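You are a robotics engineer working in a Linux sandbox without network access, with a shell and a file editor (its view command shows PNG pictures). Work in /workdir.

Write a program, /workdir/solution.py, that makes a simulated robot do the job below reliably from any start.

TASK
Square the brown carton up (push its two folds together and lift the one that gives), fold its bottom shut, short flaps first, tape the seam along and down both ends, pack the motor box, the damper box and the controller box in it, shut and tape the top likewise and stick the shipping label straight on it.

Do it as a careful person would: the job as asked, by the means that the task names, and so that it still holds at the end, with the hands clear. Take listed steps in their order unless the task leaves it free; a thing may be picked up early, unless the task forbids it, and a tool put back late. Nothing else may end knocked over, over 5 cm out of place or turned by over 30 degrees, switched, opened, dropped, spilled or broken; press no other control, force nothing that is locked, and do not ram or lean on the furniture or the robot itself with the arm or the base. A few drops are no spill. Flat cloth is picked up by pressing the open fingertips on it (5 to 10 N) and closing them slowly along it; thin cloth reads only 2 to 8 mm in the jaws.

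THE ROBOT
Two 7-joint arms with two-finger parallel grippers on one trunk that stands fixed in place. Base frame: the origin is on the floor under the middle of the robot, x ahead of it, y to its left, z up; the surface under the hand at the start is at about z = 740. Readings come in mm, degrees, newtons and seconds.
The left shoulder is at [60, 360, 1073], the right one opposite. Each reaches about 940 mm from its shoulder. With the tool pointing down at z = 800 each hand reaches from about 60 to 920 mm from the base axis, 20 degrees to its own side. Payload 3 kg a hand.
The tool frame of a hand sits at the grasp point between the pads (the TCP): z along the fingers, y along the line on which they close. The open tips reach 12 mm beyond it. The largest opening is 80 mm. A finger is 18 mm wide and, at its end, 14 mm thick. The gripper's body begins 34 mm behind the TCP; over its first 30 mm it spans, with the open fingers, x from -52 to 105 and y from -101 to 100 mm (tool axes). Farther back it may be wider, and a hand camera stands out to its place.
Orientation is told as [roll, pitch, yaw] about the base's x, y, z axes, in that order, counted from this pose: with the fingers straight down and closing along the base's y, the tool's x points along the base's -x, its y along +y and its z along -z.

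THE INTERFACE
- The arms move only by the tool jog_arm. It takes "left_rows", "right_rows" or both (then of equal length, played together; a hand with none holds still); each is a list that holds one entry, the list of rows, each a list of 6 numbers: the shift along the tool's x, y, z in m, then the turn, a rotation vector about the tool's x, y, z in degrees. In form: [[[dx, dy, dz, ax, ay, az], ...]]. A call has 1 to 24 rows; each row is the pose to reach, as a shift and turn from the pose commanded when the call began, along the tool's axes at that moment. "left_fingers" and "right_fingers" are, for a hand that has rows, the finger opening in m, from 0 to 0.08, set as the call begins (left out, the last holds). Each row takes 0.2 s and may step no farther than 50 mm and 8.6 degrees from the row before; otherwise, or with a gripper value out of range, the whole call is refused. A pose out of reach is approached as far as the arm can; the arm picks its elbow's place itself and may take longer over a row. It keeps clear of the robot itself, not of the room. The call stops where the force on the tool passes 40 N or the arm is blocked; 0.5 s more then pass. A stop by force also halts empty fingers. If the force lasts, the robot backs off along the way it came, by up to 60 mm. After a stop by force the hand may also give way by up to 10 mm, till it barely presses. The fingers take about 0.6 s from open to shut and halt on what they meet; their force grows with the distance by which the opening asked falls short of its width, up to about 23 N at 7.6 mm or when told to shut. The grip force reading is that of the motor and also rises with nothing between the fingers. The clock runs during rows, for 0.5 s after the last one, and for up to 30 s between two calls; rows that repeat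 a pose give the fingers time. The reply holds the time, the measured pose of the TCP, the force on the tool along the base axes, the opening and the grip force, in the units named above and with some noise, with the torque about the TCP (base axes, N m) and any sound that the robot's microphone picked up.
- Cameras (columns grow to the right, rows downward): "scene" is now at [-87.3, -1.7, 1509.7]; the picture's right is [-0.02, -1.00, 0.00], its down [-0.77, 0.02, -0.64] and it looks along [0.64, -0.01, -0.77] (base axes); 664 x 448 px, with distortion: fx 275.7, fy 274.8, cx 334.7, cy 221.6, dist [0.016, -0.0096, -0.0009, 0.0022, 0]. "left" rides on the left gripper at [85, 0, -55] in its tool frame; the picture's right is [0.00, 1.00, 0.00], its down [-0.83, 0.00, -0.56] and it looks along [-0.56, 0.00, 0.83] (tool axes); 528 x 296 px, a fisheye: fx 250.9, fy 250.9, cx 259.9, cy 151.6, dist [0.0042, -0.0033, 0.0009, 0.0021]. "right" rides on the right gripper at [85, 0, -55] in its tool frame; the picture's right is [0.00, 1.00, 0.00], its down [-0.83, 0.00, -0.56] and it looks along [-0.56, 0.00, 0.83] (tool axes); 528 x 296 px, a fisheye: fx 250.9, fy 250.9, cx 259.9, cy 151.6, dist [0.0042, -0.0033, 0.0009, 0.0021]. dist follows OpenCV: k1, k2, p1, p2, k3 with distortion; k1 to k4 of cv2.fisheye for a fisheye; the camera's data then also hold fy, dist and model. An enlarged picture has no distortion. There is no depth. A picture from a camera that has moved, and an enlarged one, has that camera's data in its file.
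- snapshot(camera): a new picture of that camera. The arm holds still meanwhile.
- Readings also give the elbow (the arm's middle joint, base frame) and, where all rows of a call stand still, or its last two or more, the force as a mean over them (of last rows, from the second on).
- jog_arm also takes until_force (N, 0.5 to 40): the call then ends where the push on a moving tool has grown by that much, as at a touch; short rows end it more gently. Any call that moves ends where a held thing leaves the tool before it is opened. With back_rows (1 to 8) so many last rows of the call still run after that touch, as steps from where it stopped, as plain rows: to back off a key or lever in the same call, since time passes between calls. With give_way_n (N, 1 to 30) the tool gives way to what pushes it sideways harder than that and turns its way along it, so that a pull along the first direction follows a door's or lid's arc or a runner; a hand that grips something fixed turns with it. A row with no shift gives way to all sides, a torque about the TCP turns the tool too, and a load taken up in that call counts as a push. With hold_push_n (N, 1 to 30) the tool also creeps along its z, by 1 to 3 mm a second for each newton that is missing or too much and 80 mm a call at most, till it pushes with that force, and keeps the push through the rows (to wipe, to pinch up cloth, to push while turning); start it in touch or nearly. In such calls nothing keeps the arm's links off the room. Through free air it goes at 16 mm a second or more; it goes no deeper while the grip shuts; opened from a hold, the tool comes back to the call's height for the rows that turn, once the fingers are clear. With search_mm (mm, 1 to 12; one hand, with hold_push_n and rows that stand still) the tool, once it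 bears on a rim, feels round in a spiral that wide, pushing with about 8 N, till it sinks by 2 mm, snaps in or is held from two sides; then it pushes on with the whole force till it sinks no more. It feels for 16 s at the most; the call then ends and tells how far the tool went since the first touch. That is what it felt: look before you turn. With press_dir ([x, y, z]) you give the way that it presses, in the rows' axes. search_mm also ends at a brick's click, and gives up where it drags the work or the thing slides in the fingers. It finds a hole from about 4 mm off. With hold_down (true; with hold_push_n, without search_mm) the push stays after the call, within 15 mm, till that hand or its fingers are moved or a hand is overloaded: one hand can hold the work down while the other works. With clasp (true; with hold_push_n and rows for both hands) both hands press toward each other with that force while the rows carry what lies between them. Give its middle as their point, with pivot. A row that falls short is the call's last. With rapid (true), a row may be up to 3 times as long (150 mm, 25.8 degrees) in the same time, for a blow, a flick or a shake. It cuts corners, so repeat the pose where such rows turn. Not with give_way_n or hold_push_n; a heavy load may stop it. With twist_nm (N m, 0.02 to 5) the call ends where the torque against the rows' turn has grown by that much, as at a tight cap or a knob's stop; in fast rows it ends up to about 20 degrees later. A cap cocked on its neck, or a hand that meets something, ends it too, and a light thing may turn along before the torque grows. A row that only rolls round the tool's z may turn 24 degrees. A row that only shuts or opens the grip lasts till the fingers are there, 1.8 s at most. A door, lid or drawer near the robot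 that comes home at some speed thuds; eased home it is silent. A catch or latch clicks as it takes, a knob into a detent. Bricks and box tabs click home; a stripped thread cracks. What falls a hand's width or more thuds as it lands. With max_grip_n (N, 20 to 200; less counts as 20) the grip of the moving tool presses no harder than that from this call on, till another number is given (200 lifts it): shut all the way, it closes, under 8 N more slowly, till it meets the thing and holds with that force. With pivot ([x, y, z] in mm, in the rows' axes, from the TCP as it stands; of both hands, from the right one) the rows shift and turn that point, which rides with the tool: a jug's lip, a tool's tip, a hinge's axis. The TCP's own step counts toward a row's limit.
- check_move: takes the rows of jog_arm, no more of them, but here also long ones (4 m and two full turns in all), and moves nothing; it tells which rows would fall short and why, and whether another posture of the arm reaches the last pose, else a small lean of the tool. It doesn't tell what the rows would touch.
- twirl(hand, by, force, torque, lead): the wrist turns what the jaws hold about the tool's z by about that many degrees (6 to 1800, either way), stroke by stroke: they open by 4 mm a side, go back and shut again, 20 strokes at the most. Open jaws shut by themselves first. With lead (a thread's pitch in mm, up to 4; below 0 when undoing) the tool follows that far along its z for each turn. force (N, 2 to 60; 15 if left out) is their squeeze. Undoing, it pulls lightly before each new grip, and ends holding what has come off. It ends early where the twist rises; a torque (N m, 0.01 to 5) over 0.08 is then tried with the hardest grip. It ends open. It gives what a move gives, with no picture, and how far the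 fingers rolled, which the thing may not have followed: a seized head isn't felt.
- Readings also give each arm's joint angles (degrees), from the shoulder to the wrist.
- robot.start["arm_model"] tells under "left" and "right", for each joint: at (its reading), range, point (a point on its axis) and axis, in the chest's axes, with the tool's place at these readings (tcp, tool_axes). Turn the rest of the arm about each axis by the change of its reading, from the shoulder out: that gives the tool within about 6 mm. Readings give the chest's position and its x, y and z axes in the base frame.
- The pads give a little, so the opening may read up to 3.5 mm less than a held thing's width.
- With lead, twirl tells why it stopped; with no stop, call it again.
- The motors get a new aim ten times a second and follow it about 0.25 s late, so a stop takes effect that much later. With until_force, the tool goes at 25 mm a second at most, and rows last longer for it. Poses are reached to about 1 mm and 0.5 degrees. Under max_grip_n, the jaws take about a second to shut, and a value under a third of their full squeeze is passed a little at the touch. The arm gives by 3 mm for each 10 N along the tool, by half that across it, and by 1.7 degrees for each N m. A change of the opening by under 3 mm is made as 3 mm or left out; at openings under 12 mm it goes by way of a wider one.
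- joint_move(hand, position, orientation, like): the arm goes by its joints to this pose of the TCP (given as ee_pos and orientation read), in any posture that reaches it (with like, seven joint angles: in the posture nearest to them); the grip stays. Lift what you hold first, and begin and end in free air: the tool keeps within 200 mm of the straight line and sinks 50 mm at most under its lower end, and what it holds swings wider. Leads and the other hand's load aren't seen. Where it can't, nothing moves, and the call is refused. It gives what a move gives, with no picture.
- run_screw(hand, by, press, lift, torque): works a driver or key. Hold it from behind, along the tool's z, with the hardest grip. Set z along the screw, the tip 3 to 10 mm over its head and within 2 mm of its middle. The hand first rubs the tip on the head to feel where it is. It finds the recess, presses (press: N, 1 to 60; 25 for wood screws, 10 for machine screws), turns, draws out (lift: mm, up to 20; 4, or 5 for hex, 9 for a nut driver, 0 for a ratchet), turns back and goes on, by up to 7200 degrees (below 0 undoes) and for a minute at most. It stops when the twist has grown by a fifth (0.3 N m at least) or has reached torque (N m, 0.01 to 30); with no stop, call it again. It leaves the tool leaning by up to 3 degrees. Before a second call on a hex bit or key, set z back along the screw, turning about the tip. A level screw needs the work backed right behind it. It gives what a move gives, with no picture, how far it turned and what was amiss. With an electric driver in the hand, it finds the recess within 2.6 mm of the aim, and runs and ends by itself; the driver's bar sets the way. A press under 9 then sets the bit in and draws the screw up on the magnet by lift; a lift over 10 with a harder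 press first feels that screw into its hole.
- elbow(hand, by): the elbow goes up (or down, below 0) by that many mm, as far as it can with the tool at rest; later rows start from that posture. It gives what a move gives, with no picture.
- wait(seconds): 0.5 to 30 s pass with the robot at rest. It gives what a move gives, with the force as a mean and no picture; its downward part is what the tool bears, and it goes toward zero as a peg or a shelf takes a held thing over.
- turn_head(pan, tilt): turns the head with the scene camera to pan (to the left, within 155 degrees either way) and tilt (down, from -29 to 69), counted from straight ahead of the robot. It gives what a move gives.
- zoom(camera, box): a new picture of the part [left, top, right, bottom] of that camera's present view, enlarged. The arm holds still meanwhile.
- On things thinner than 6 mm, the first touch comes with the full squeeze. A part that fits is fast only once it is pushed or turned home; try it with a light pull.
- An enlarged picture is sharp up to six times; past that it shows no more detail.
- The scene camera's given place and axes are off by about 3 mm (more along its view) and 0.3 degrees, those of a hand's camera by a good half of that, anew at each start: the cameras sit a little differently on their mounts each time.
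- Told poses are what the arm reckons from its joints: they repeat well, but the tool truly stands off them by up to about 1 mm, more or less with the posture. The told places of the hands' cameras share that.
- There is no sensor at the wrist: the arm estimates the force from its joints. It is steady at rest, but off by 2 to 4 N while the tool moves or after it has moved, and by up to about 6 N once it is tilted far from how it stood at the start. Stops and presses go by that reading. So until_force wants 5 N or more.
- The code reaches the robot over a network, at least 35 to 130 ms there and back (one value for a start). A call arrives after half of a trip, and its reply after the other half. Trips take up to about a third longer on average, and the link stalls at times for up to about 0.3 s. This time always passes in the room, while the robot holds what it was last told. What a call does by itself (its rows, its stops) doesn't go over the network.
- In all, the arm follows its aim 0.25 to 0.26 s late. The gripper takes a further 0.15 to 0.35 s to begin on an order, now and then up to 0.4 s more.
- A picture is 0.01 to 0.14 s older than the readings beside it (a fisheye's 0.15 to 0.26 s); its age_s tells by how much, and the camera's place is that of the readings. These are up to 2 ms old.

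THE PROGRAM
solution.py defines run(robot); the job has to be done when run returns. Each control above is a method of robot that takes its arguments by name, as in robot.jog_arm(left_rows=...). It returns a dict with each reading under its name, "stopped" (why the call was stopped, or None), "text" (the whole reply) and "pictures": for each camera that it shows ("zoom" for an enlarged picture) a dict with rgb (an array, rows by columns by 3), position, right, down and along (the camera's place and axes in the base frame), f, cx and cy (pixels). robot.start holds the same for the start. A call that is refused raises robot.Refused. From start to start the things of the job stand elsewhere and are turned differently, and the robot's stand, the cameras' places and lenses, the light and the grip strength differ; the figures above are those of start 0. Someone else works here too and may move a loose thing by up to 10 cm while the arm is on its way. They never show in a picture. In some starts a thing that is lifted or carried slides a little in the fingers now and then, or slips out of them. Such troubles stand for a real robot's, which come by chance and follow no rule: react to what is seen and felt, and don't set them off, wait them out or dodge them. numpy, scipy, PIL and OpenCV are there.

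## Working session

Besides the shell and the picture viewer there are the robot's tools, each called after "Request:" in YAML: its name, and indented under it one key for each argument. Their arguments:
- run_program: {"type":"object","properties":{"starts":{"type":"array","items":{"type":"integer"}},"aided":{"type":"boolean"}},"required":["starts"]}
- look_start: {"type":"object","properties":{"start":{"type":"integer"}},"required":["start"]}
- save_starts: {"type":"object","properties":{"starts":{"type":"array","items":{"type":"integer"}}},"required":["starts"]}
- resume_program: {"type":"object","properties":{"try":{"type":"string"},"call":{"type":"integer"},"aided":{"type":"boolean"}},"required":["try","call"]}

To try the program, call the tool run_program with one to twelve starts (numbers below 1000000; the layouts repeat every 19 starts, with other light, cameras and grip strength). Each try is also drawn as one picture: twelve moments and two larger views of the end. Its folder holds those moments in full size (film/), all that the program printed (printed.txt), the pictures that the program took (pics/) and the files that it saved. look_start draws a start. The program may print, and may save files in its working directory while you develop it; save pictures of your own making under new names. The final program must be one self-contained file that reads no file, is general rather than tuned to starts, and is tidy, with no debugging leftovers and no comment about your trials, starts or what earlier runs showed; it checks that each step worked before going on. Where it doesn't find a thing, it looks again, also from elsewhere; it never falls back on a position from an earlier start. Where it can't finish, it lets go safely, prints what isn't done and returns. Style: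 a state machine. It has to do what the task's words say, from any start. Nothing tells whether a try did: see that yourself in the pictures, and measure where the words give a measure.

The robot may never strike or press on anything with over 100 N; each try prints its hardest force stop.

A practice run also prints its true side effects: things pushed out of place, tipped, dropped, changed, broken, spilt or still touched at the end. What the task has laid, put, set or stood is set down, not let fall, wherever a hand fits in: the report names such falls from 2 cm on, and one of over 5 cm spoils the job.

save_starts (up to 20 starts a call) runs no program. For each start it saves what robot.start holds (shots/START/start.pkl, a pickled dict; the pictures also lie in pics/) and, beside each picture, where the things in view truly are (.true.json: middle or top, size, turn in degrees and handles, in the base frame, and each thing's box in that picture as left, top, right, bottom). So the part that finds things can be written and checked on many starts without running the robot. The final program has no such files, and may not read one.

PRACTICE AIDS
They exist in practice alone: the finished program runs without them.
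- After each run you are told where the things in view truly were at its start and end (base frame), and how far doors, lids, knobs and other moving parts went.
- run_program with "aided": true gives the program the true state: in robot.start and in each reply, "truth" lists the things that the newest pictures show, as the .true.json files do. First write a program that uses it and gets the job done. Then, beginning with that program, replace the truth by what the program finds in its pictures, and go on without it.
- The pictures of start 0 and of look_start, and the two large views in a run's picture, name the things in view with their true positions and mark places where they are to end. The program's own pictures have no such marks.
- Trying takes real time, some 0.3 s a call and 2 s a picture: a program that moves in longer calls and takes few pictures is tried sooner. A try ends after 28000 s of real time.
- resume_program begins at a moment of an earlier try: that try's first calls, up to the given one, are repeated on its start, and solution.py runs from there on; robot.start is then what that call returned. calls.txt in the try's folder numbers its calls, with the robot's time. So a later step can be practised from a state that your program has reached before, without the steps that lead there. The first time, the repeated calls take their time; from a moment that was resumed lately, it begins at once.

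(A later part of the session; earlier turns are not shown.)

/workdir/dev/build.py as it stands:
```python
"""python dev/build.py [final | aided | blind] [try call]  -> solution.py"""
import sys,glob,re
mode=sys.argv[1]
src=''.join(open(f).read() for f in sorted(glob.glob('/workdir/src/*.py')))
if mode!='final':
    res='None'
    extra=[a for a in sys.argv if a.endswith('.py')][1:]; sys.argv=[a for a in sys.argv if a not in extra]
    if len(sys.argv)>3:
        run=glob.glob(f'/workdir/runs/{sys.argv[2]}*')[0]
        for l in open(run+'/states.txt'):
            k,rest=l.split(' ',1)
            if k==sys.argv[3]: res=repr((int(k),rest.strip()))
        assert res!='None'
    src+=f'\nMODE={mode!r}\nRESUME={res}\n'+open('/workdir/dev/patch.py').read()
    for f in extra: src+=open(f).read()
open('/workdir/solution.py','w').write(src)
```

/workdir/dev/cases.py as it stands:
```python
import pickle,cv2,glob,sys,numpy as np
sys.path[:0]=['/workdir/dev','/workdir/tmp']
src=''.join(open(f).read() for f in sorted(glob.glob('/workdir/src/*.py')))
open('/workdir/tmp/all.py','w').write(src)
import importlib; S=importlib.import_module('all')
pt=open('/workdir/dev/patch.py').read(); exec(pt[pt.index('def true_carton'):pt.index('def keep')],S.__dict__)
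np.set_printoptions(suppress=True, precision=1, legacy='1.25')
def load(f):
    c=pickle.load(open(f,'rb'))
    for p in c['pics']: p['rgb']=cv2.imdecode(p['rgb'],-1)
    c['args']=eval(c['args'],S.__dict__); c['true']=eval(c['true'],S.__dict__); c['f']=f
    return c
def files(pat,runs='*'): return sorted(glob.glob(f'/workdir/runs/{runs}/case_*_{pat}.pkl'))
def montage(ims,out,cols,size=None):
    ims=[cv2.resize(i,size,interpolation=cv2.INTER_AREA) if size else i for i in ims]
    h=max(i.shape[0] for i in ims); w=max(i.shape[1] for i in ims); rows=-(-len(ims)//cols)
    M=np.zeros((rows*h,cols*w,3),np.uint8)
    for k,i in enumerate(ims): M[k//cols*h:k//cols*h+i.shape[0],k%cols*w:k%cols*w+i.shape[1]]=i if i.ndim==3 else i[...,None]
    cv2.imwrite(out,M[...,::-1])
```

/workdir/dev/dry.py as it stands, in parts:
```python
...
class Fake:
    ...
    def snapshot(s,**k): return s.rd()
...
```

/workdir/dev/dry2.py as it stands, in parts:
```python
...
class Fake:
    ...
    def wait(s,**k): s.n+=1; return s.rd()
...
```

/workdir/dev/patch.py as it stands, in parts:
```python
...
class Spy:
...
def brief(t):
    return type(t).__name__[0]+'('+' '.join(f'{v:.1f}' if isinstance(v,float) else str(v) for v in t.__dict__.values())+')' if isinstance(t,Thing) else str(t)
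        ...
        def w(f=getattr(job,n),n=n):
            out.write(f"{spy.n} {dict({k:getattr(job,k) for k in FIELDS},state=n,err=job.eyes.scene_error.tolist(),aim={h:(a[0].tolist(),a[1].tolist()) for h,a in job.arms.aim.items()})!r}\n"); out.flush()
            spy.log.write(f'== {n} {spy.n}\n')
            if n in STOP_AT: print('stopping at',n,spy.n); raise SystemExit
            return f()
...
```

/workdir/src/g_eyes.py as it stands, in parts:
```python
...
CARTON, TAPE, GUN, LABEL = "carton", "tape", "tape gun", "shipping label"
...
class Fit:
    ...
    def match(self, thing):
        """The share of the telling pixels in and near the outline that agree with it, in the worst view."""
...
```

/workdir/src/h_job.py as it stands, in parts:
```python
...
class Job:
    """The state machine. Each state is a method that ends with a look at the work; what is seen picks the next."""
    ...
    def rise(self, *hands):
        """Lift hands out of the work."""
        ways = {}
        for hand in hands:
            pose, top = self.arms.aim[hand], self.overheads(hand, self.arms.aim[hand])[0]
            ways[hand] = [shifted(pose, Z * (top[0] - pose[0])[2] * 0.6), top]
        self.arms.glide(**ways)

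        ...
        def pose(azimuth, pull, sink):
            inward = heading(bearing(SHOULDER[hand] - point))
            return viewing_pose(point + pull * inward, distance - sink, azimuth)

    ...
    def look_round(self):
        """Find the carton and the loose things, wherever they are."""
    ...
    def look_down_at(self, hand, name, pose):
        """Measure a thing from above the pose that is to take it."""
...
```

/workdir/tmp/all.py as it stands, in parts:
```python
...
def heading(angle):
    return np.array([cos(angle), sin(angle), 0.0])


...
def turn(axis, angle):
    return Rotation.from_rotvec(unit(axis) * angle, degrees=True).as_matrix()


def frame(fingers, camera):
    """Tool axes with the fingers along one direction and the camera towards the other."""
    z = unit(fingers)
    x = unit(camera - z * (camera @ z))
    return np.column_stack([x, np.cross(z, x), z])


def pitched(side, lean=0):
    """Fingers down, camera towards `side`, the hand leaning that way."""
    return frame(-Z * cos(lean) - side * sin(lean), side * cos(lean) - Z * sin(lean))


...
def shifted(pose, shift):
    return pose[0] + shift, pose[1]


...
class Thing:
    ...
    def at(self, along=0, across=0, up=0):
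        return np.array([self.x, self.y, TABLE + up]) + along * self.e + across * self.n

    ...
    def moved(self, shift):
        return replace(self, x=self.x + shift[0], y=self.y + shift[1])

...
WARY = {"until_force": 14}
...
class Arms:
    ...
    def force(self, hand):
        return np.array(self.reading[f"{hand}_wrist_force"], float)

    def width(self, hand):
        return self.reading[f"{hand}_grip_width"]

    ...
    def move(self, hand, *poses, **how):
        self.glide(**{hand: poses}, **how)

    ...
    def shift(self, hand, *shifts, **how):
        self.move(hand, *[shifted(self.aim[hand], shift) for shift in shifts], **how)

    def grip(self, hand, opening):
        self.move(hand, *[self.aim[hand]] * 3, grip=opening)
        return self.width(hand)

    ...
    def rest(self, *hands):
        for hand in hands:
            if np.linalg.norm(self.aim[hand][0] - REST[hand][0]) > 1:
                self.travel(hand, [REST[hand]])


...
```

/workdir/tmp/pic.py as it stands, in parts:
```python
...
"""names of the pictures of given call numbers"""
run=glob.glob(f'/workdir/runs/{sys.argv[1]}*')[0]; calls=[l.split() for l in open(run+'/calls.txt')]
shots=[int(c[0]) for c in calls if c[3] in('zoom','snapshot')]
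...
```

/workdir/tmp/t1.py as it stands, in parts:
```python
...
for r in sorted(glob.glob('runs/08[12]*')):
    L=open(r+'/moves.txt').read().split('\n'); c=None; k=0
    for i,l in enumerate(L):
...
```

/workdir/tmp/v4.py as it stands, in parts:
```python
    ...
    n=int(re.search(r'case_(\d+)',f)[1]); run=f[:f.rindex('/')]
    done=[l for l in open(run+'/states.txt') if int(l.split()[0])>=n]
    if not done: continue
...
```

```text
truly, at the start (base frame, mm): brown carton middle [465.0, -240.0, 742.0], turned -90.0 degrees; motor box middle [637.0, -131.0, 765.0], turned -54.0 degrees; brown carton inside top [420.0, -240.0, 818.0], turned -90.0 degrees; damper box middle [384.0, 66.0, 757.0], turned -169.0 degrees; controller box middle [460.0, -72.0, 755.0], turned 76.0 degrees; shipping label middle [590.0, 5.0, 815.0], turned -90.0 degrees; label feeder middle [616.0, 5.0, 777.0], turned -90.0 degrees; brown carton back bottom flap middle [376.0, -390.0, 751.0], turned to 0.0 degrees (shut 90.0, open 0.0); brown carton back wall middle [465.0, -390.0, 751.0], turned to 178.0 degrees (shut 90.0, open 0.0); brown carton front bottom flap middle [376.0, -240.0, 742.0], turned to 0.0 degrees (shut 90.0, open 0.0); brown carton left bottom flap middle [380.0, -205.0, 748.0], turned to 0.0 degrees (shut 90.0, open 0.0); brown carton left wall middle [465.0, -205.0, 748.0], turned to 2.0 degrees (shut 90.0, open 0.0); outgoing parcel middle [845.0, 45.0, 775.0], turned -86.0 degrees; brown carton back top flap middle [554.0, -390.0, 751.0], turned to 0.0 degrees (shut 90.0, open 0.0); brown carton front top flap middle [554.0, -240.0, 742.0], turned to 0.0 degrees (shut 90.0, open 0.0); brown carton left top flap middle [550.0, -205.0, 748.0], turned to 0.0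 degrees (shut 90.0, open 0.0)
truly, at the end (base frame, mm): brown carton middle [545.0, -353.0, 866.0], turned 16.0 degrees; motor box middle [566.0, 113.0, 765.0], turned 90.0 degrees; brown carton inside top [523.0, -280.0, 911.0], turned 16.0 degrees; damper box middle [431.0, 112.0, 757.0], turned 180.0 degrees; controller box middle [671.0, -486.0, 755.0], turned 45.0 degrees; shipping label middle [590.0, 5.0, 815.0], turned -90.0 degrees; brown carton left bottom flap middle [456.0, -301.0, 912.0], turned to 92.1 degrees (shut 90.0, open 0.0); red tape gun middle [681.0, -227.0, 1055.0], turned 58.0 degrees; brown carton front bottom flap middle [534.0, -317.0, 917.0], turned to 90.3 degrees (shut 90.0, open 0.0); brown carton left wall middle [419.0, -310.0, 866.0], turned to 87.4 degrees (shut 90.0, open 0.0); brown carton back bottom flap middle [519.0, -241.0, 917.0], turned to 90.4 degrees (shut 90.0, open 0.0); brown carton back wall middle [508.0, -204.0, 866.0], turned to 92.6 degrees (shut 90.0, open 0.0); brown carton right bottom flap middle [597.0, -257.0, 911.0], turned to 94.0 degrees (shut 90.0, open 0.0); brown carton left top flap middle [419.0, -310.0, 781.0], turned to 0.0 degrees (shut 90.0, open 0.0); brown carton front top flap middle [545.0, -354.0, 778.0], turned to -0.1 degrees (shut 90.0, open 0.0); brown carton back top flap middle [509.0, -206.0, 778.0], turned to 2.4 degrees (shut 90.0, open 0.0)
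truly, parts that move: brown carton back bottom flap turns from 90 (shut) to 0 (open) degrees: 0 at the start, -2.1 to 90.4 on the way, 90.4 at the end; brown carton back wall turns from 90 (shut) to 0 (open) degrees: 178 at the start, 45 to 178 on the way, 92.6 at the end; brown carton front bottom flap turns from 90 (shut) to 0 (open) degrees: 0 at the start, 0 to 90.3 on the way, 90.3 at the end; brown carton left bottom flap turns from 90 (shut) to 0 (open) degrees: 0 at the start, 0 to 157.3 on the way, 92.1 at the end; brown carton left wall turns from 90 (shut) to 0 (open) degrees: 2 at the start, 2 to 135 on the way, 87.4 at the end; brown carton back top flap turns from 90 (shut) to 0 (open) degrees: 0 at the start, 0 to 4.5 on the way, 2.4 at the end; brown carton front top flap turns from 90 (shut) to 0 (open) degrees: 0 at the start, -2.3 to 1.8 on the way, -0.1 at the end; brown carton left top flap turns from 90 (shut) to 0 (open) degrees: 0 at the start, 0 to 0 on the way, 0 at the end
tape: the tape does not take
tape: the tape does not take
letting go: stopped in row 4 (right hand): the held thing left the tool; the commanded pose is now the measured one
tape: the tape does not take
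tape: the tape does not take
too much trouble 308
calls 308 real 575

start 75: the program ran to its end; ended at 1001 s after 502 calls; force stops 1, the hardest at 40 N; side effects: none; picture: runs/083_start75/film.png
truly, at the start (base frame, mm): brown carton middle [523.0, -67.0, 742.0], turned -86.0 degrees; motor box middle [333.0, 97.0, 765.0], turned 139.0 degrees; brown carton inside top [479.0, -71.0, 818.0], turned -86.0 degrees; damper box middle [363.0, 200.0, 757.0], turned 145.0 degrees; controller box middle [476.0, 135.0, 755.0], turned -130.0 degrees; shipping label middle [619.0, 131.0, 815.0], turned -54.0 degrees; carton leaflet middle [792.0, -168.0, 873.0], turned -92.0 degrees; brown carton back top flap middle [623.0, -210.0, 751.0], turned to 0.0 degrees (shut 90.0, open 0.0); brown carton back wall middle [534.0, -217.0, 751.0], turned to 178.0 degrees (shut 90.0, open 0.0); label feeder middle [640.0, 147.0, 777.0], turned -54.0 degrees; brown carton front top flap middle [612.0, -61.0, 742.0], turned to 0.0 degrees (shut 90.0, open 0.0); brown carton back bottom flap middle [446.0, -223.0, 751.0], turned to 0.0 degrees (shut 90.0, open 0.0); red tape gun middle [510.0, -469.0, 769.0], turned 25.0 degrees; landing cloth middle [445.0, 389.0, 760.0], its own corners [[471.0, 489.0, 741.0], [506.0, 410.0, 756.0], [476.0, 338.0, 782.0], [328.0, 426.0, 741.0]], 23% lying open; brown carton left top flap middle [605.0, -26.0, 748.0], turned to 0.0 degrees (shut 90.0, open 0.0); brown carton left wall middle [520.0, -32.0, 748.0], turned to 2.0 degrees (shut 90.0, open 0.0)
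truly, at the end (base frame, mm): brown carton middle [526.0, -188.0, 792.0], turned -155.0 degrees; brown carton inside top [494.0, -118.0, 748.0], turned -155.0 degrees; shipping label middle [479.0, -88.0, 845.0], turned 115.0 degrees; spare motor middle [395.0, 630.0, 763.0], turned -90.0 degrees; red tape gun middle [506.0, -467.0, 769.0], turned 25.0 degrees; lens filter tin middle [395.0, 725.0, 761.0], turned -90.0 degrees; wind meter middle [500.0, 678.0, 760.0], turned -90.0 degrees; spare battery middle [500.0, 773.0, 762.0], turned -90.0 degrees; spare battery middle [395.0, 820.0, 762.0], turned -90.0 degrees; landing cloth middle [445.0, 389.0, 760.0], its own corners [[471.0, 489.0, 741.0], [506.0, 410.0, 756.0], [476.0, 338.0, 782.0], [328.0, 426.0, 741.0]], 23% lying open
truly, parts that move: brown carton back top flap turns from 90 (shut) to 0 (open) degrees: 0 at the start, -80.1 to 90.4 on the way, 90.4 at the end; brown carton back wall turns from 90 (shut) to 0 (open) degrees: 178 at the start, 45 to 178 on the way, 92.5 at the end; brown carton front top flap turns from 90 (shut) to 0 (open) degrees: 0 at the start, -80.6 to 90.4 on the way, 90.3 at the end; brown carton back bottom flap turns from 90 (shut) to 0 (open) degrees: 0 at the start, -2.3 to 90.4 on the way, 90 at the end; brown carton left top flap turns from 90 (shut) to 0 (open) degrees: 0 at the start, 0 to 159.8 on the way, 93.8 at the end; brown carton left wall turns from 90 (shut) to 0 (open) degrees: 2 at the start, 2 to 135 on the way, 87.5 at the end; brown carton front bottom flap turns from 90 (shut) to 0 (open) degrees: 0 at the start, 0 to 90.4 on the way, 90 at the end; brown carton right bottom flap turns from 90 (shut) to 0 (open) degrees: -0 at the start, -0 to 162.3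 on the way, 92 at the end
   reach 259 pack:1817 put_in:1835 right hand out of reach, approached as far as the arm can: row 1
   reach 283 pack:1817 put_in:1835 right hand out of reach, approached as far as the arm can: row 1
   reach 306 pack:1817 put_in:1835 right hand out of reach, approached as far as the arm can: row 1
lay_label: stopped in row 1 (right hand): the force on the tool passed its limit at 40 N (the readings are from after the stop); the commanded pose is now the measured one
All done.
calls 502 real 832
```

```bash
cd /workdir; cat > dev/tp.py <<'E'
"""compact taping log: python dev/tp.py run [nth tape visit] [max lines]"""
import sys,re,glob
sys.path[:0]=['/workdir/dev','/workdir/tmp']
import cases; from all import *
run=glob.glob(f'/workdir/runs/{sys.argv[1]}*')[0]; nth=int(sys.argv[2]) if len(sys.argv)>2 else 0
txt=open(run+'/moves.txt').read(); sec=[s for s in txt.split('\n== ') if s.startswith('tape ')][nth]; n=sec.split()[1]
c=eval([l for l in open(run+'/states.txt') if l.split()[0]==n][-1].split(' ',1)[1])['carton']; print(cases.S.brief(c), re.findall('true C.*',txt[:txt.index('== tape '+n)])[-1])
for l in sec.split('\n'):
    m=re.match(r'(\d+) .*(lay_tape|take_gun|lay_gun):\d+ \| r (\[.*?\]) F(\[.*?\]) w(\d+) q\S+(.*)',l)
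    if m:
        p=(np.array(eval(m[3]))-c.at(up=c.rim))@np.array([c.e,c.n,Z]).T; print(m[1],m[2],p.round().astype(int).tolist(),(np.array(eval(m[4]))@np.array([c.e,c.n,Z]).T).round().astype(int).tolist(),m[5],m[6].replace('heard: ','')[:70],end='')
    elif 'held red' in l: print('  ',re.findall(r'\[.*?\]',l)[0],re.findall(r'\[.*?\]',l)[-1])
    elif 'see_' in l or 'true C' in l: print(l[:110])
E
python dev/tp.py 083_start62 0; python dev/tp.py 083_start74 0; python dev/tp.py 083_start57 0
```

```text
C(552.0 -281.5 16.1 bottom up 87.0 48.0 46.5 86 86 False) true C(549.0 -282.0 15.0 bottom up 87.4 43.1 45.8 93.4 92.2 False)
147 take_gun [-91, -388, -103] [2, -1, -1] 46 148 take_gun [-92, -389, -149] [0, 0, 0] 46 149 take_gun [-88, -389, -149] [1, -1, 0] 46 150 take_gun [-87, -389, -149] [2, -1, 0] 22    [-39, 17, 0] [55, -1, 0]
   [-39, 17, 5] [54, 0, -6]
155 lay_tape [169, 0, 131] [2, 0, -2] 22    [-39, 18, 4] [54, 0, -6]
157 lay_tape [149, 0, 175] [4, 0, -3] 22    [-38, 18, 4] [54, -2, -6]
159 lay_tape [169, 1, 130] [0, 0, -2] 22    [-40, 18, 4] [54, 0, -6]
161 lay_tape [144, -1, 175] [4, -1, -3] 23    [-39, 19, 5] [53, -2, -6]
163 lay_tape [169, 0, 131] [2, 0, -1] 22    [-41, 17, 4] [52, 0, -6]
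165 lay_tape [140, 0, 175] [6, -2, -3] 23  !! rip, rip   [-40, 20, 4] [52, -4, -5]
167 lay_tape [135, 0, 196] [4, 0, 5] 22  !! rip   [-42, 18, 4] [51, 0, -4]
169 lay_tape [135, 0, 196] [4, 0, 5] 22    [-42, 18, 4] [51, 0, -4]
171 lay_tape [87, 0, 196] [4, 0, 5] 22  !! rip   [-42, 18, 4] [51, 1, -5]
175 lay_tape [-53, 0, 189] [2, -1, 3] 23  !! rip, rip, rip176 lay_tape [-188, 0, 150] [2, 0, 0] 23  !! rip, rip, rip, rip177 lay_tape [-235, 0, 148] [2, 0, 2] 23  !! rip   [-40, 20, 3] [52, -3, -4]
179 lay_tape [-242, 1, 132] [-1, 0, -2] 22    [-42, 16, 2] [52, 1, -3]
181 lay_tape [-239, 1, 96] [-1, 1, -1] 23    [-42, 15, 3] [52, 2, -3]
183 lay_tape [-250, 0, 134] [0, 0, -4] 23    [-42, 15, 3] [52, 3, -3]
185 lay_tape [-234, 1, 96] [-2, 0, -3] 23    [-43, 14, 3] [52, 5, -4]
187 lay_tape [-250, 0, 134] [0, 1, -3] 23    [-43, 14, 2] [52, 4, -3]
189 lay_tape [-227, 1, 228] [0, 0, -4] 23 190 lay_tape [-220, 1, 243] [1, 0, -4] 23    [-43, 14, 3] [52, 3, -3]
193 lay_gun [-220, 0, 303] [3, -1, -5] 23  !! snap   [-43, 14, 3] [51, 2, -3]
195 lay_gun [-92, -388, -16] [0, 0, -5] 22 196 lay_gun [-91, -388, -129] [-2, 1, -2] 22    [-42, 18, 6] [51, -1, -3]
198 lay_gun [-93, -390, -148] [-1, -1, 2] 22    [-43, 17, 2] [51, 1, 1]
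200 lay_gun [-93, -389, -147] [1, 1, 1] 50 201 lay_gun [-92, -389, -99] [1, 0, 1] 50     see_carton  C(551.7 -280.0 15.8 bottom up 87.2 94.0 90.5 90 90 False) 0.7s
      true C(548.0 -279.0 15.0 bottom up 87.4 90.4 90.3 93.3 92.1 False)
    see_tape  False 0.0s
C(529.2 -285.6 16.9 bottom up 87.5 46.0 49.0 86 86 False) true C(528.5 -283.0 16.0 bottom up 87.4 43.7 45.8 92.2 94.1 False)
162 take_gun [-169, -332, -104] [-2, 1, 2] 46 163 take_gun [-169, -332, -149] [-1, 0, 2] 46 164 take_gun [-165, -333, -149] [-2, 1, 1] 46 165 take_gun [-165, -333, -149] [-2, 2, 1] 22    [-38, 19, 0] [55, -1, 0]
   [-37, 17, 13] [52, 0, -17]
170 lay_tape [169, 0, 131] [3, 3, -2] 22    [-37, 17, 13] [52, 0, -16]
172 lay_tape [148, 1, 175] [5, 3, -2] 23    [-37, 20, 12] [52, -3, -15]
174 lay_tape [169, 1, 131] [1, 3, -1] 22    [-39, 18, 12] [51, 0, -15]
176 lay_tape [145, 0, 175] [7, 2, -2] 23    [-38, 21, 11] [50, -4, -13]
178 lay_tape [169, 0, 131] [3, 0, -3] 22    [-41, 17, 11] [50, 0, -12]
180 lay_tape [141, 0, 175] [6, 0, -4] 24    [-39, 21, 9] [49, -4, -11]
182 lay_gun [140, 1, 235] [4, 1, -4] 22    [-43, 17, 9] [49, 0, -10]
184 lay_gun [-171, -332, 42] [0, 2, -4] 22 185 lay_gun [-170, -331, -128] [-2, 1, -2] 22    [-44, 18, 6] [49, 0, -4]
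187 lay_gun [-170, -332, -148] [-3, 2, 2] 22    [-44, 18, 2] [49, 1, 0]
189 lay_gun [-170, -332, -148] [-1, 0, 2] 50 190 lay_gun [-170, -331, -98] [0, -1, 2] 50 C(556.2 -119.6 26.9 bottom up 87.0 51.0 48.5 86 86 False) true C(558.0 -119.5 26.0 bottom up 87.4 43.6 45.7 95.4 91.4 False)
166 take_gun [-197, -310, -104] [1, 2, 2] 46 167 take_gun [-198, -310, -150] [0, 1, 3] 46 168 take_gun [-192, -311, -149] [1, 0, 2] 46 169 take_gun [-192, -311, -149] [2, -1, 1] 22    [-36, 17, 0] [57, 0, 0]
   [-37, 18, 0] [57, 0, -1]
174 lay_tape [169, 0, 131] [0, -1, 2] 22    [-37, 17, -1] [57, 0, -1]
176 lay_tape [149, -1, 175] [4, -1, -1] 22  !! rip, rip   [-36, 19, 0] [56, -2, -1]
178 lay_tape [134, 0, 194] [0, -1, 2] 22    [-37, 17, -1] [56, 0, -1]
180 lay_tape [134, 0, 192] [0, -1, 5] 22  !! rip   [-38, 17, 0] [55, 0, -1]
182 lay_tape [87, 0, 191] [3, 0, 8] 22  !! rip   [-37, 17, -1] [56, 0, -1]
186 lay_tape [-50, 0, 187] [2, 0, 12] 22  !! rip, rip187 lay_tape [-184, 0, 147] [3, -1, 7] 23  !! rip, rip, rip, rip188 lay_tape [-232, 0, 146] [2, -1, 7] 23  !! rip   [-37, 19, -1] [56, -3, -1]
190 lay_tape [-239, 0, 130] [-3, 0, 0] 22    [-37, 17, 0] [57, 0, 0]
192 lay_tape [-236, 1, 94] [-4, 0, 2] 22  !! rip, rip   [-38, 16, -1] [56, 0, -1]
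194 lay_tape [-222, 0, 232] [-1, 0, 0] 22  !! snap195 lay_tape [-219, 0, 239] [-1, 0, 0] 22    [-38, 17, -1] [56, 0, 0]
198 lay_gun [-219, 0, 299] [-1, -2, -1] 22    [-38, 16, 0] [56, 0, 0]
200 lay_gun [-197, -311, -14] [1, 0, -1] 22 201 lay_gun [-197, -311, -129] [0, 1, -2] 22    [-37, 17, 0] [56, 0, -1]
203 lay_gun [-198, -310, -148] [0, 1, -2] 22    [-37, 17, 1] [57, 0, 0]
205 lay_gun [-198, -310, -148] [1, 2, 2] 50 206 lay_gun [-197, -311, -99] [1, 0, -1] 50     see_carton  C(556.2 -119.6 26.3 bottom up 87.0 90 98.5 90 90 False) 0.6s
      true C(557.5 -118.5 26.0 bottom up 87.4 90.3 90.4 95.4 91.4 False)
    see_tape  True 0.0s
```

```bash
cd /workdir && cat > dev/x_gun.py <<'E'

def run(robot):
    spy=Spy(robot); job=Job(spy); arms=job.arms; job.look_round(); T=spy.truth
    def held(tag):
        spy.snapshot(camera='right'); p,R=arms.pose('right'); t=T['red tape gun']; c=R.T@(np.array(t['centre'])-p); h=R.T@(np.array(t['handles'][0])-p)
        d=h-c; print(tag,c.round(1),h.round(1),'ang',round(np.degrees(np.arctan2(-d[2],d[0])),1),'tilt',t['tilt'],'z',t['foot_top_z'],'w',arms.width('right'),'g',arms.reading['right_grasp_force'],'F',arms.force('right'))
    arms.rest('left')
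    for lean,along,z in((0,-48,29),(15,-42,29),(19,-42,29),(16,-42,25)):
        def gg(gun,a=along): return gun.at(a,-18,z),pitched(-gun.e,lean)
        gun=job.look_down_at('right',GUN,gg(job.things[GUN])); pushed=gun.moved(5*gun.e); grip=gg(pushed)
        arms.move('right',shifted(gg(gun),45*Z),grip=46); arms.move('right',gg(gun),step=10,mode=WARY); print('##',lean,along,z); held('down')
        arms.move('right',*[gg(pushed,-28)]*3,grip,step=3); arms.grip('right',0); held('shut')
        arms.move('right',shifted(grip,70*Z),shifted(grip,190*Z),step=25); spy.wait(seconds=3); held('level')
        up=(np.array([560,-420,1100.]),frame(heading(110),Z)@turn(Y,-lean))
        arms.move('right',up,step=25,swing=5); held('hang')
        arms.move('right',shifted(gg(gun),220*Z),shifted(gg(gun),20*Z),step=30,swing=5); held('back')
        arms.move('right',shifted(gg(gun),Z/2),step=5); arms.grip('right',50); arms.shift('right',50*Z,step=20); job.rise('right')
E
python dev/build.py blind dev/x_gun.py
```

```text
(no output)
```

Request:
run_program:
  starts: [74]
  aided: true

```text
start 74: the program ran to its end; ended at 151 s after 87 calls; force stops 0; side effects: none; picture: runs/084_start74/film.png
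truly, at the start (base frame, mm): brown carton middle [465.0, -240.0, 742.0], turned -90.0 degrees; motor box middle [637.0, -131.0, 765.0], turned -54.0 degrees; brown carton inside top [420.0, -240.0, 818.0], turned -90.0 degrees; damper box middle [384.0, 66.0, 757.0], turned -169.0 degrees; controller box middle [460.0, -72.0, 755.0], turned 76.0 degrees; shipping label middle [590.0, 5.0, 815.0], turned -90.0 degrees; label feeder middle [616.0, 5.0, 777.0], turned -90.0 degrees; brown carton back bottom flap middle [376.0, -390.0, 751.0], turned to 0.0 degrees (shut 90.0, open 0.0); brown carton back wall middle [465.0, -390.0, 751.0], turned to 178.0 degrees (shut 90.0, open 0.0); brown carton front bottom flap middle [376.0, -240.0, 742.0], turned to 0.0 degrees (shut 90.0, open 0.0); brown carton left bottom flap middle [380.0, -205.0, 748.0], turned to 0.0 degrees (shut 90.0, open 0.0); brown carton left wall middle [465.0, -205.0, 748.0], turned to 2.0 degrees (shut 90.0, open 0.0); outgoing parcel middle [845.0, 45.0, 775.0], turned -86.0 degrees; brown carton back top flap middle [554.0, -390.0, 751.0], turned to 0.0 degrees (shut 90.0, open 0.0); brown carton front top flap middle [554.0, -240.0, 742.0], turned to 0.0 degrees (shut 90.0, open 0.0); brown carton left top flap middle [550.0, -205.0, 748.0], turned to 0.0 degrees (shut 90.0, open 0.0)
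truly, at the end (base frame, mm): brown carton middle [465.0, -240.0, 742.0], turned -90.0 degrees; motor box middle [637.0, -131.0, 765.0], turned -54.0 degrees; brown carton inside top [420.0, -240.0, 818.0], turned -90.0 degrees; damper box middle [384.0, 66.0, 757.0], turned -169.0 degrees; controller box middle [460.0, -72.0, 755.0], turned 76.0 degrees; shipping label middle [590.0, 5.0, 815.0], turned -90.0 degrees; red tape gun middle [500.0, -635.0, 769.0], turned 6.0 degrees; brown carton right wall middle [465.0, -425.0, 744.0], turned to 2.0 degrees (shut 90.0, open 0.0); lens filter tin middle [395.0, 575.0, 761.0], turned -90.0 degrees; brown carton right bottom flap middle [380.0, -425.0, 744.0], turned to -0.0 degrees (shut 90.0, open 0.0); spare battery middle [395.0, 670.0, 762.0], turned -90.0 degrees; brown carton right top flap middle [550.0, -425.0, 744.0], turned to -0.0 degrees (shut 90.0, open 0.0); brown carton back wall middle [465.0, -390.0, 751.0], turned to 178.0 degrees (shut 90.0, open 0.0); spare battery middle [500.0, 623.0, 762.0], turned -90.0 degrees; spare motor middle [395.0, 480.0, 763.0], turned -90.0 degrees; brown carton back bottom flap middle [376.0, -390.0, 751.0], turned to 0.0 degrees (shut 90.0, open 0.0)
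truly, parts that move: brown carton back bottom flap turns from 90 (shut) to 0 (open) degrees: 0 at the start, 0 to 0 on the way, 0 at the end; brown carton back wall turns from 90 (shut) to 0 (open) degrees: 178 at the start, 178 to 178 on the way, 178 at the end; brown carton front bottom flap turns from 90 (shut) to 0 (open) degrees: 0 at the start, 0 to 0 on the way, 0 at the end; brown carton left bottom flap turns from 90 (shut) to 0 (open) degrees: 0 at the start, 0 to 0 on the way, 0 at the end; brown carton left wall turns from 90 (shut) to 0 (open) degrees: 2 at the start, 2 to 2 on the way, 2 at the end; brown carton back top flap turns from 90 (shut) to 0 (open) degrees: 0 at the start, 0 to 0 on the way, 0 at the end; brown carton front top flap turns from 90 (shut) to 0 (open) degrees: 0 at the start, 0 to 0 on the way, 0 at the end; brown carton left top flap turns from 90 (shut) to 0 (open) degrees: 0 at the start, 0 to 0 on the way, 0 at the end
## 0 -48 29
down [-47.4  16.8   0.5] [46.8  2.2  0.5] ang 0.0 tilt 0 z [740.0, 798.0] w 45.9 g 0.1 F [-0.7 -0.6  0.1]
shut [-44.8  16.9   0.4] [48.4  1.8  0.4] ang 0.0 tilt 0 z [740.0, 798.0] w 22.1 g 21.1 F [-1.2 -0.8  2.1]
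level [-42.5  17.7  13.8] [ 47.3   0.6 -14.4] ang 17.5 tilt 18 z [869.0, 1019.0] w 22.1 g 21.4 F [-1.5  0.5 -4.3]
hang [-42.6  17.4  14.2] [ 46.5   0.  -14.4] ang 17.8 tilt 108 z [902.0, 1212.0] w 22.1 g 21.3 F [ 0.9  2.5 -3.6]
back [-44.9  17.6   5.9] [48.5  0.7 -3.9] ang 6.0 tilt 6 z [739.0, 827.0] w 22.1 g 21.1 F [-2.1  0.1 -2.1]
## 15 -42 29
down [-41.3  20.4  11.2] [ 48.9   3.6 -13.1] ang 15.1 tilt 0 z [740.0, 798.0] w 45.9 g 0.1 F [0.3 0.9 0.7]
shut [-41.4  18.6  11. ] [ 48.9   0.8 -13.3] ang 15.1 tilt 0 z [740.0, 798.0] w 22.1 g 21.4 F [-0.6 -2.   0. ]
level [-40.6  18.4  13.4] [ 48.7   0.4 -14.9] ang 17.6 tilt 3 z [919.0, 994.0] w 22.1 g 20.8 F [-0.9  0.  -2.4]
hang [-41.1  17.6  13.7] [ 47.5   0.3 -15.5] ang 18.2 tilt 93 z [902.0, 1212.0] w 22.1 g 21.2 F [ 2.5  1.5 -2.5]
back [-41.3  18.1  13.5] [ 47.6   1.1 -15.3] ang 17.9 tilt 3 z [750.0, 824.0] w 22.1 g 20.8 F [-1.   1.2 -1.5]
## 19 -42 29
down [-40.1  20.   14.4] [ 48.3   3.2 -15.5] ang 18.7 tilt 0 z [739.0, 799.0] w 45.9 g 0.0 F [ 0.9 -1.3  3.7]
shut [-41.6  18.   14.6] [ 46.9   0.8 -15.2] ang 18.6 tilt 0 z [739.0, 799.0] w 22.1 g 20.8 F [-1.1 -1.2  3.2]
level [-41.5  18.3  14.2] [ 47.1   0.2 -15.5] ang 18.6 tilt 0 z [928.0, 989.0] w 22.1 g 20.9 F [-0.7  0.8 -4. ]
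hang [-41.3  17.2  14. ] [ 47.1   0.2 -15.2] ang 18.3 tilt 89 z [902.0, 1210.0] w 22.1 g 20.6 F [ 0.9  1.2 -2.5]
back [-41.9  18.1  14.6] [ 47.7   1.3 -15.2] ang 18.4 tilt 1 z [758.0, 820.0] w 22.1 g 21.4 F [-0.3 -0.9 -0.8]
## 16 -42 25
down [-42.3  20.2   8.3] [ 47.6   2.2 -17.3] ang 15.9 tilt 0 z [740.0, 798.0] w 45.9 g 0.1 F [-1.8  0.5  5.9]
shut [-41.3  18.7   7.9] [ 48.7   0.9 -17.5] ang 15.8 tilt 0 z [740.0, 798.0] w 22.1 g 20.8 F [-1.8  0.3  1.8]
level [-42.   18.3   6.6] [ 48.5   0.4 -17.1] ang 14.7 tilt 0 z [929.0, 988.0] w 22.1 g 21.3 F [-0.9 -1.4 -4.2]
hang [-41.6  17.4   7.6] [ 48.1  -0.1 -17.4] ang 15.6 tilt 90 z [903.0, 1210.0] w 22.1 g 20.9 F [ 2.1  2.5 -2.9]
back [-41.5  18.4   8. ] [ 48.4   0.3 -17.6] ang 15.9 tilt 0 z [760.0, 818.0] w 22.1 g 21.2 F [-0.1  0.2 -2.7]
```

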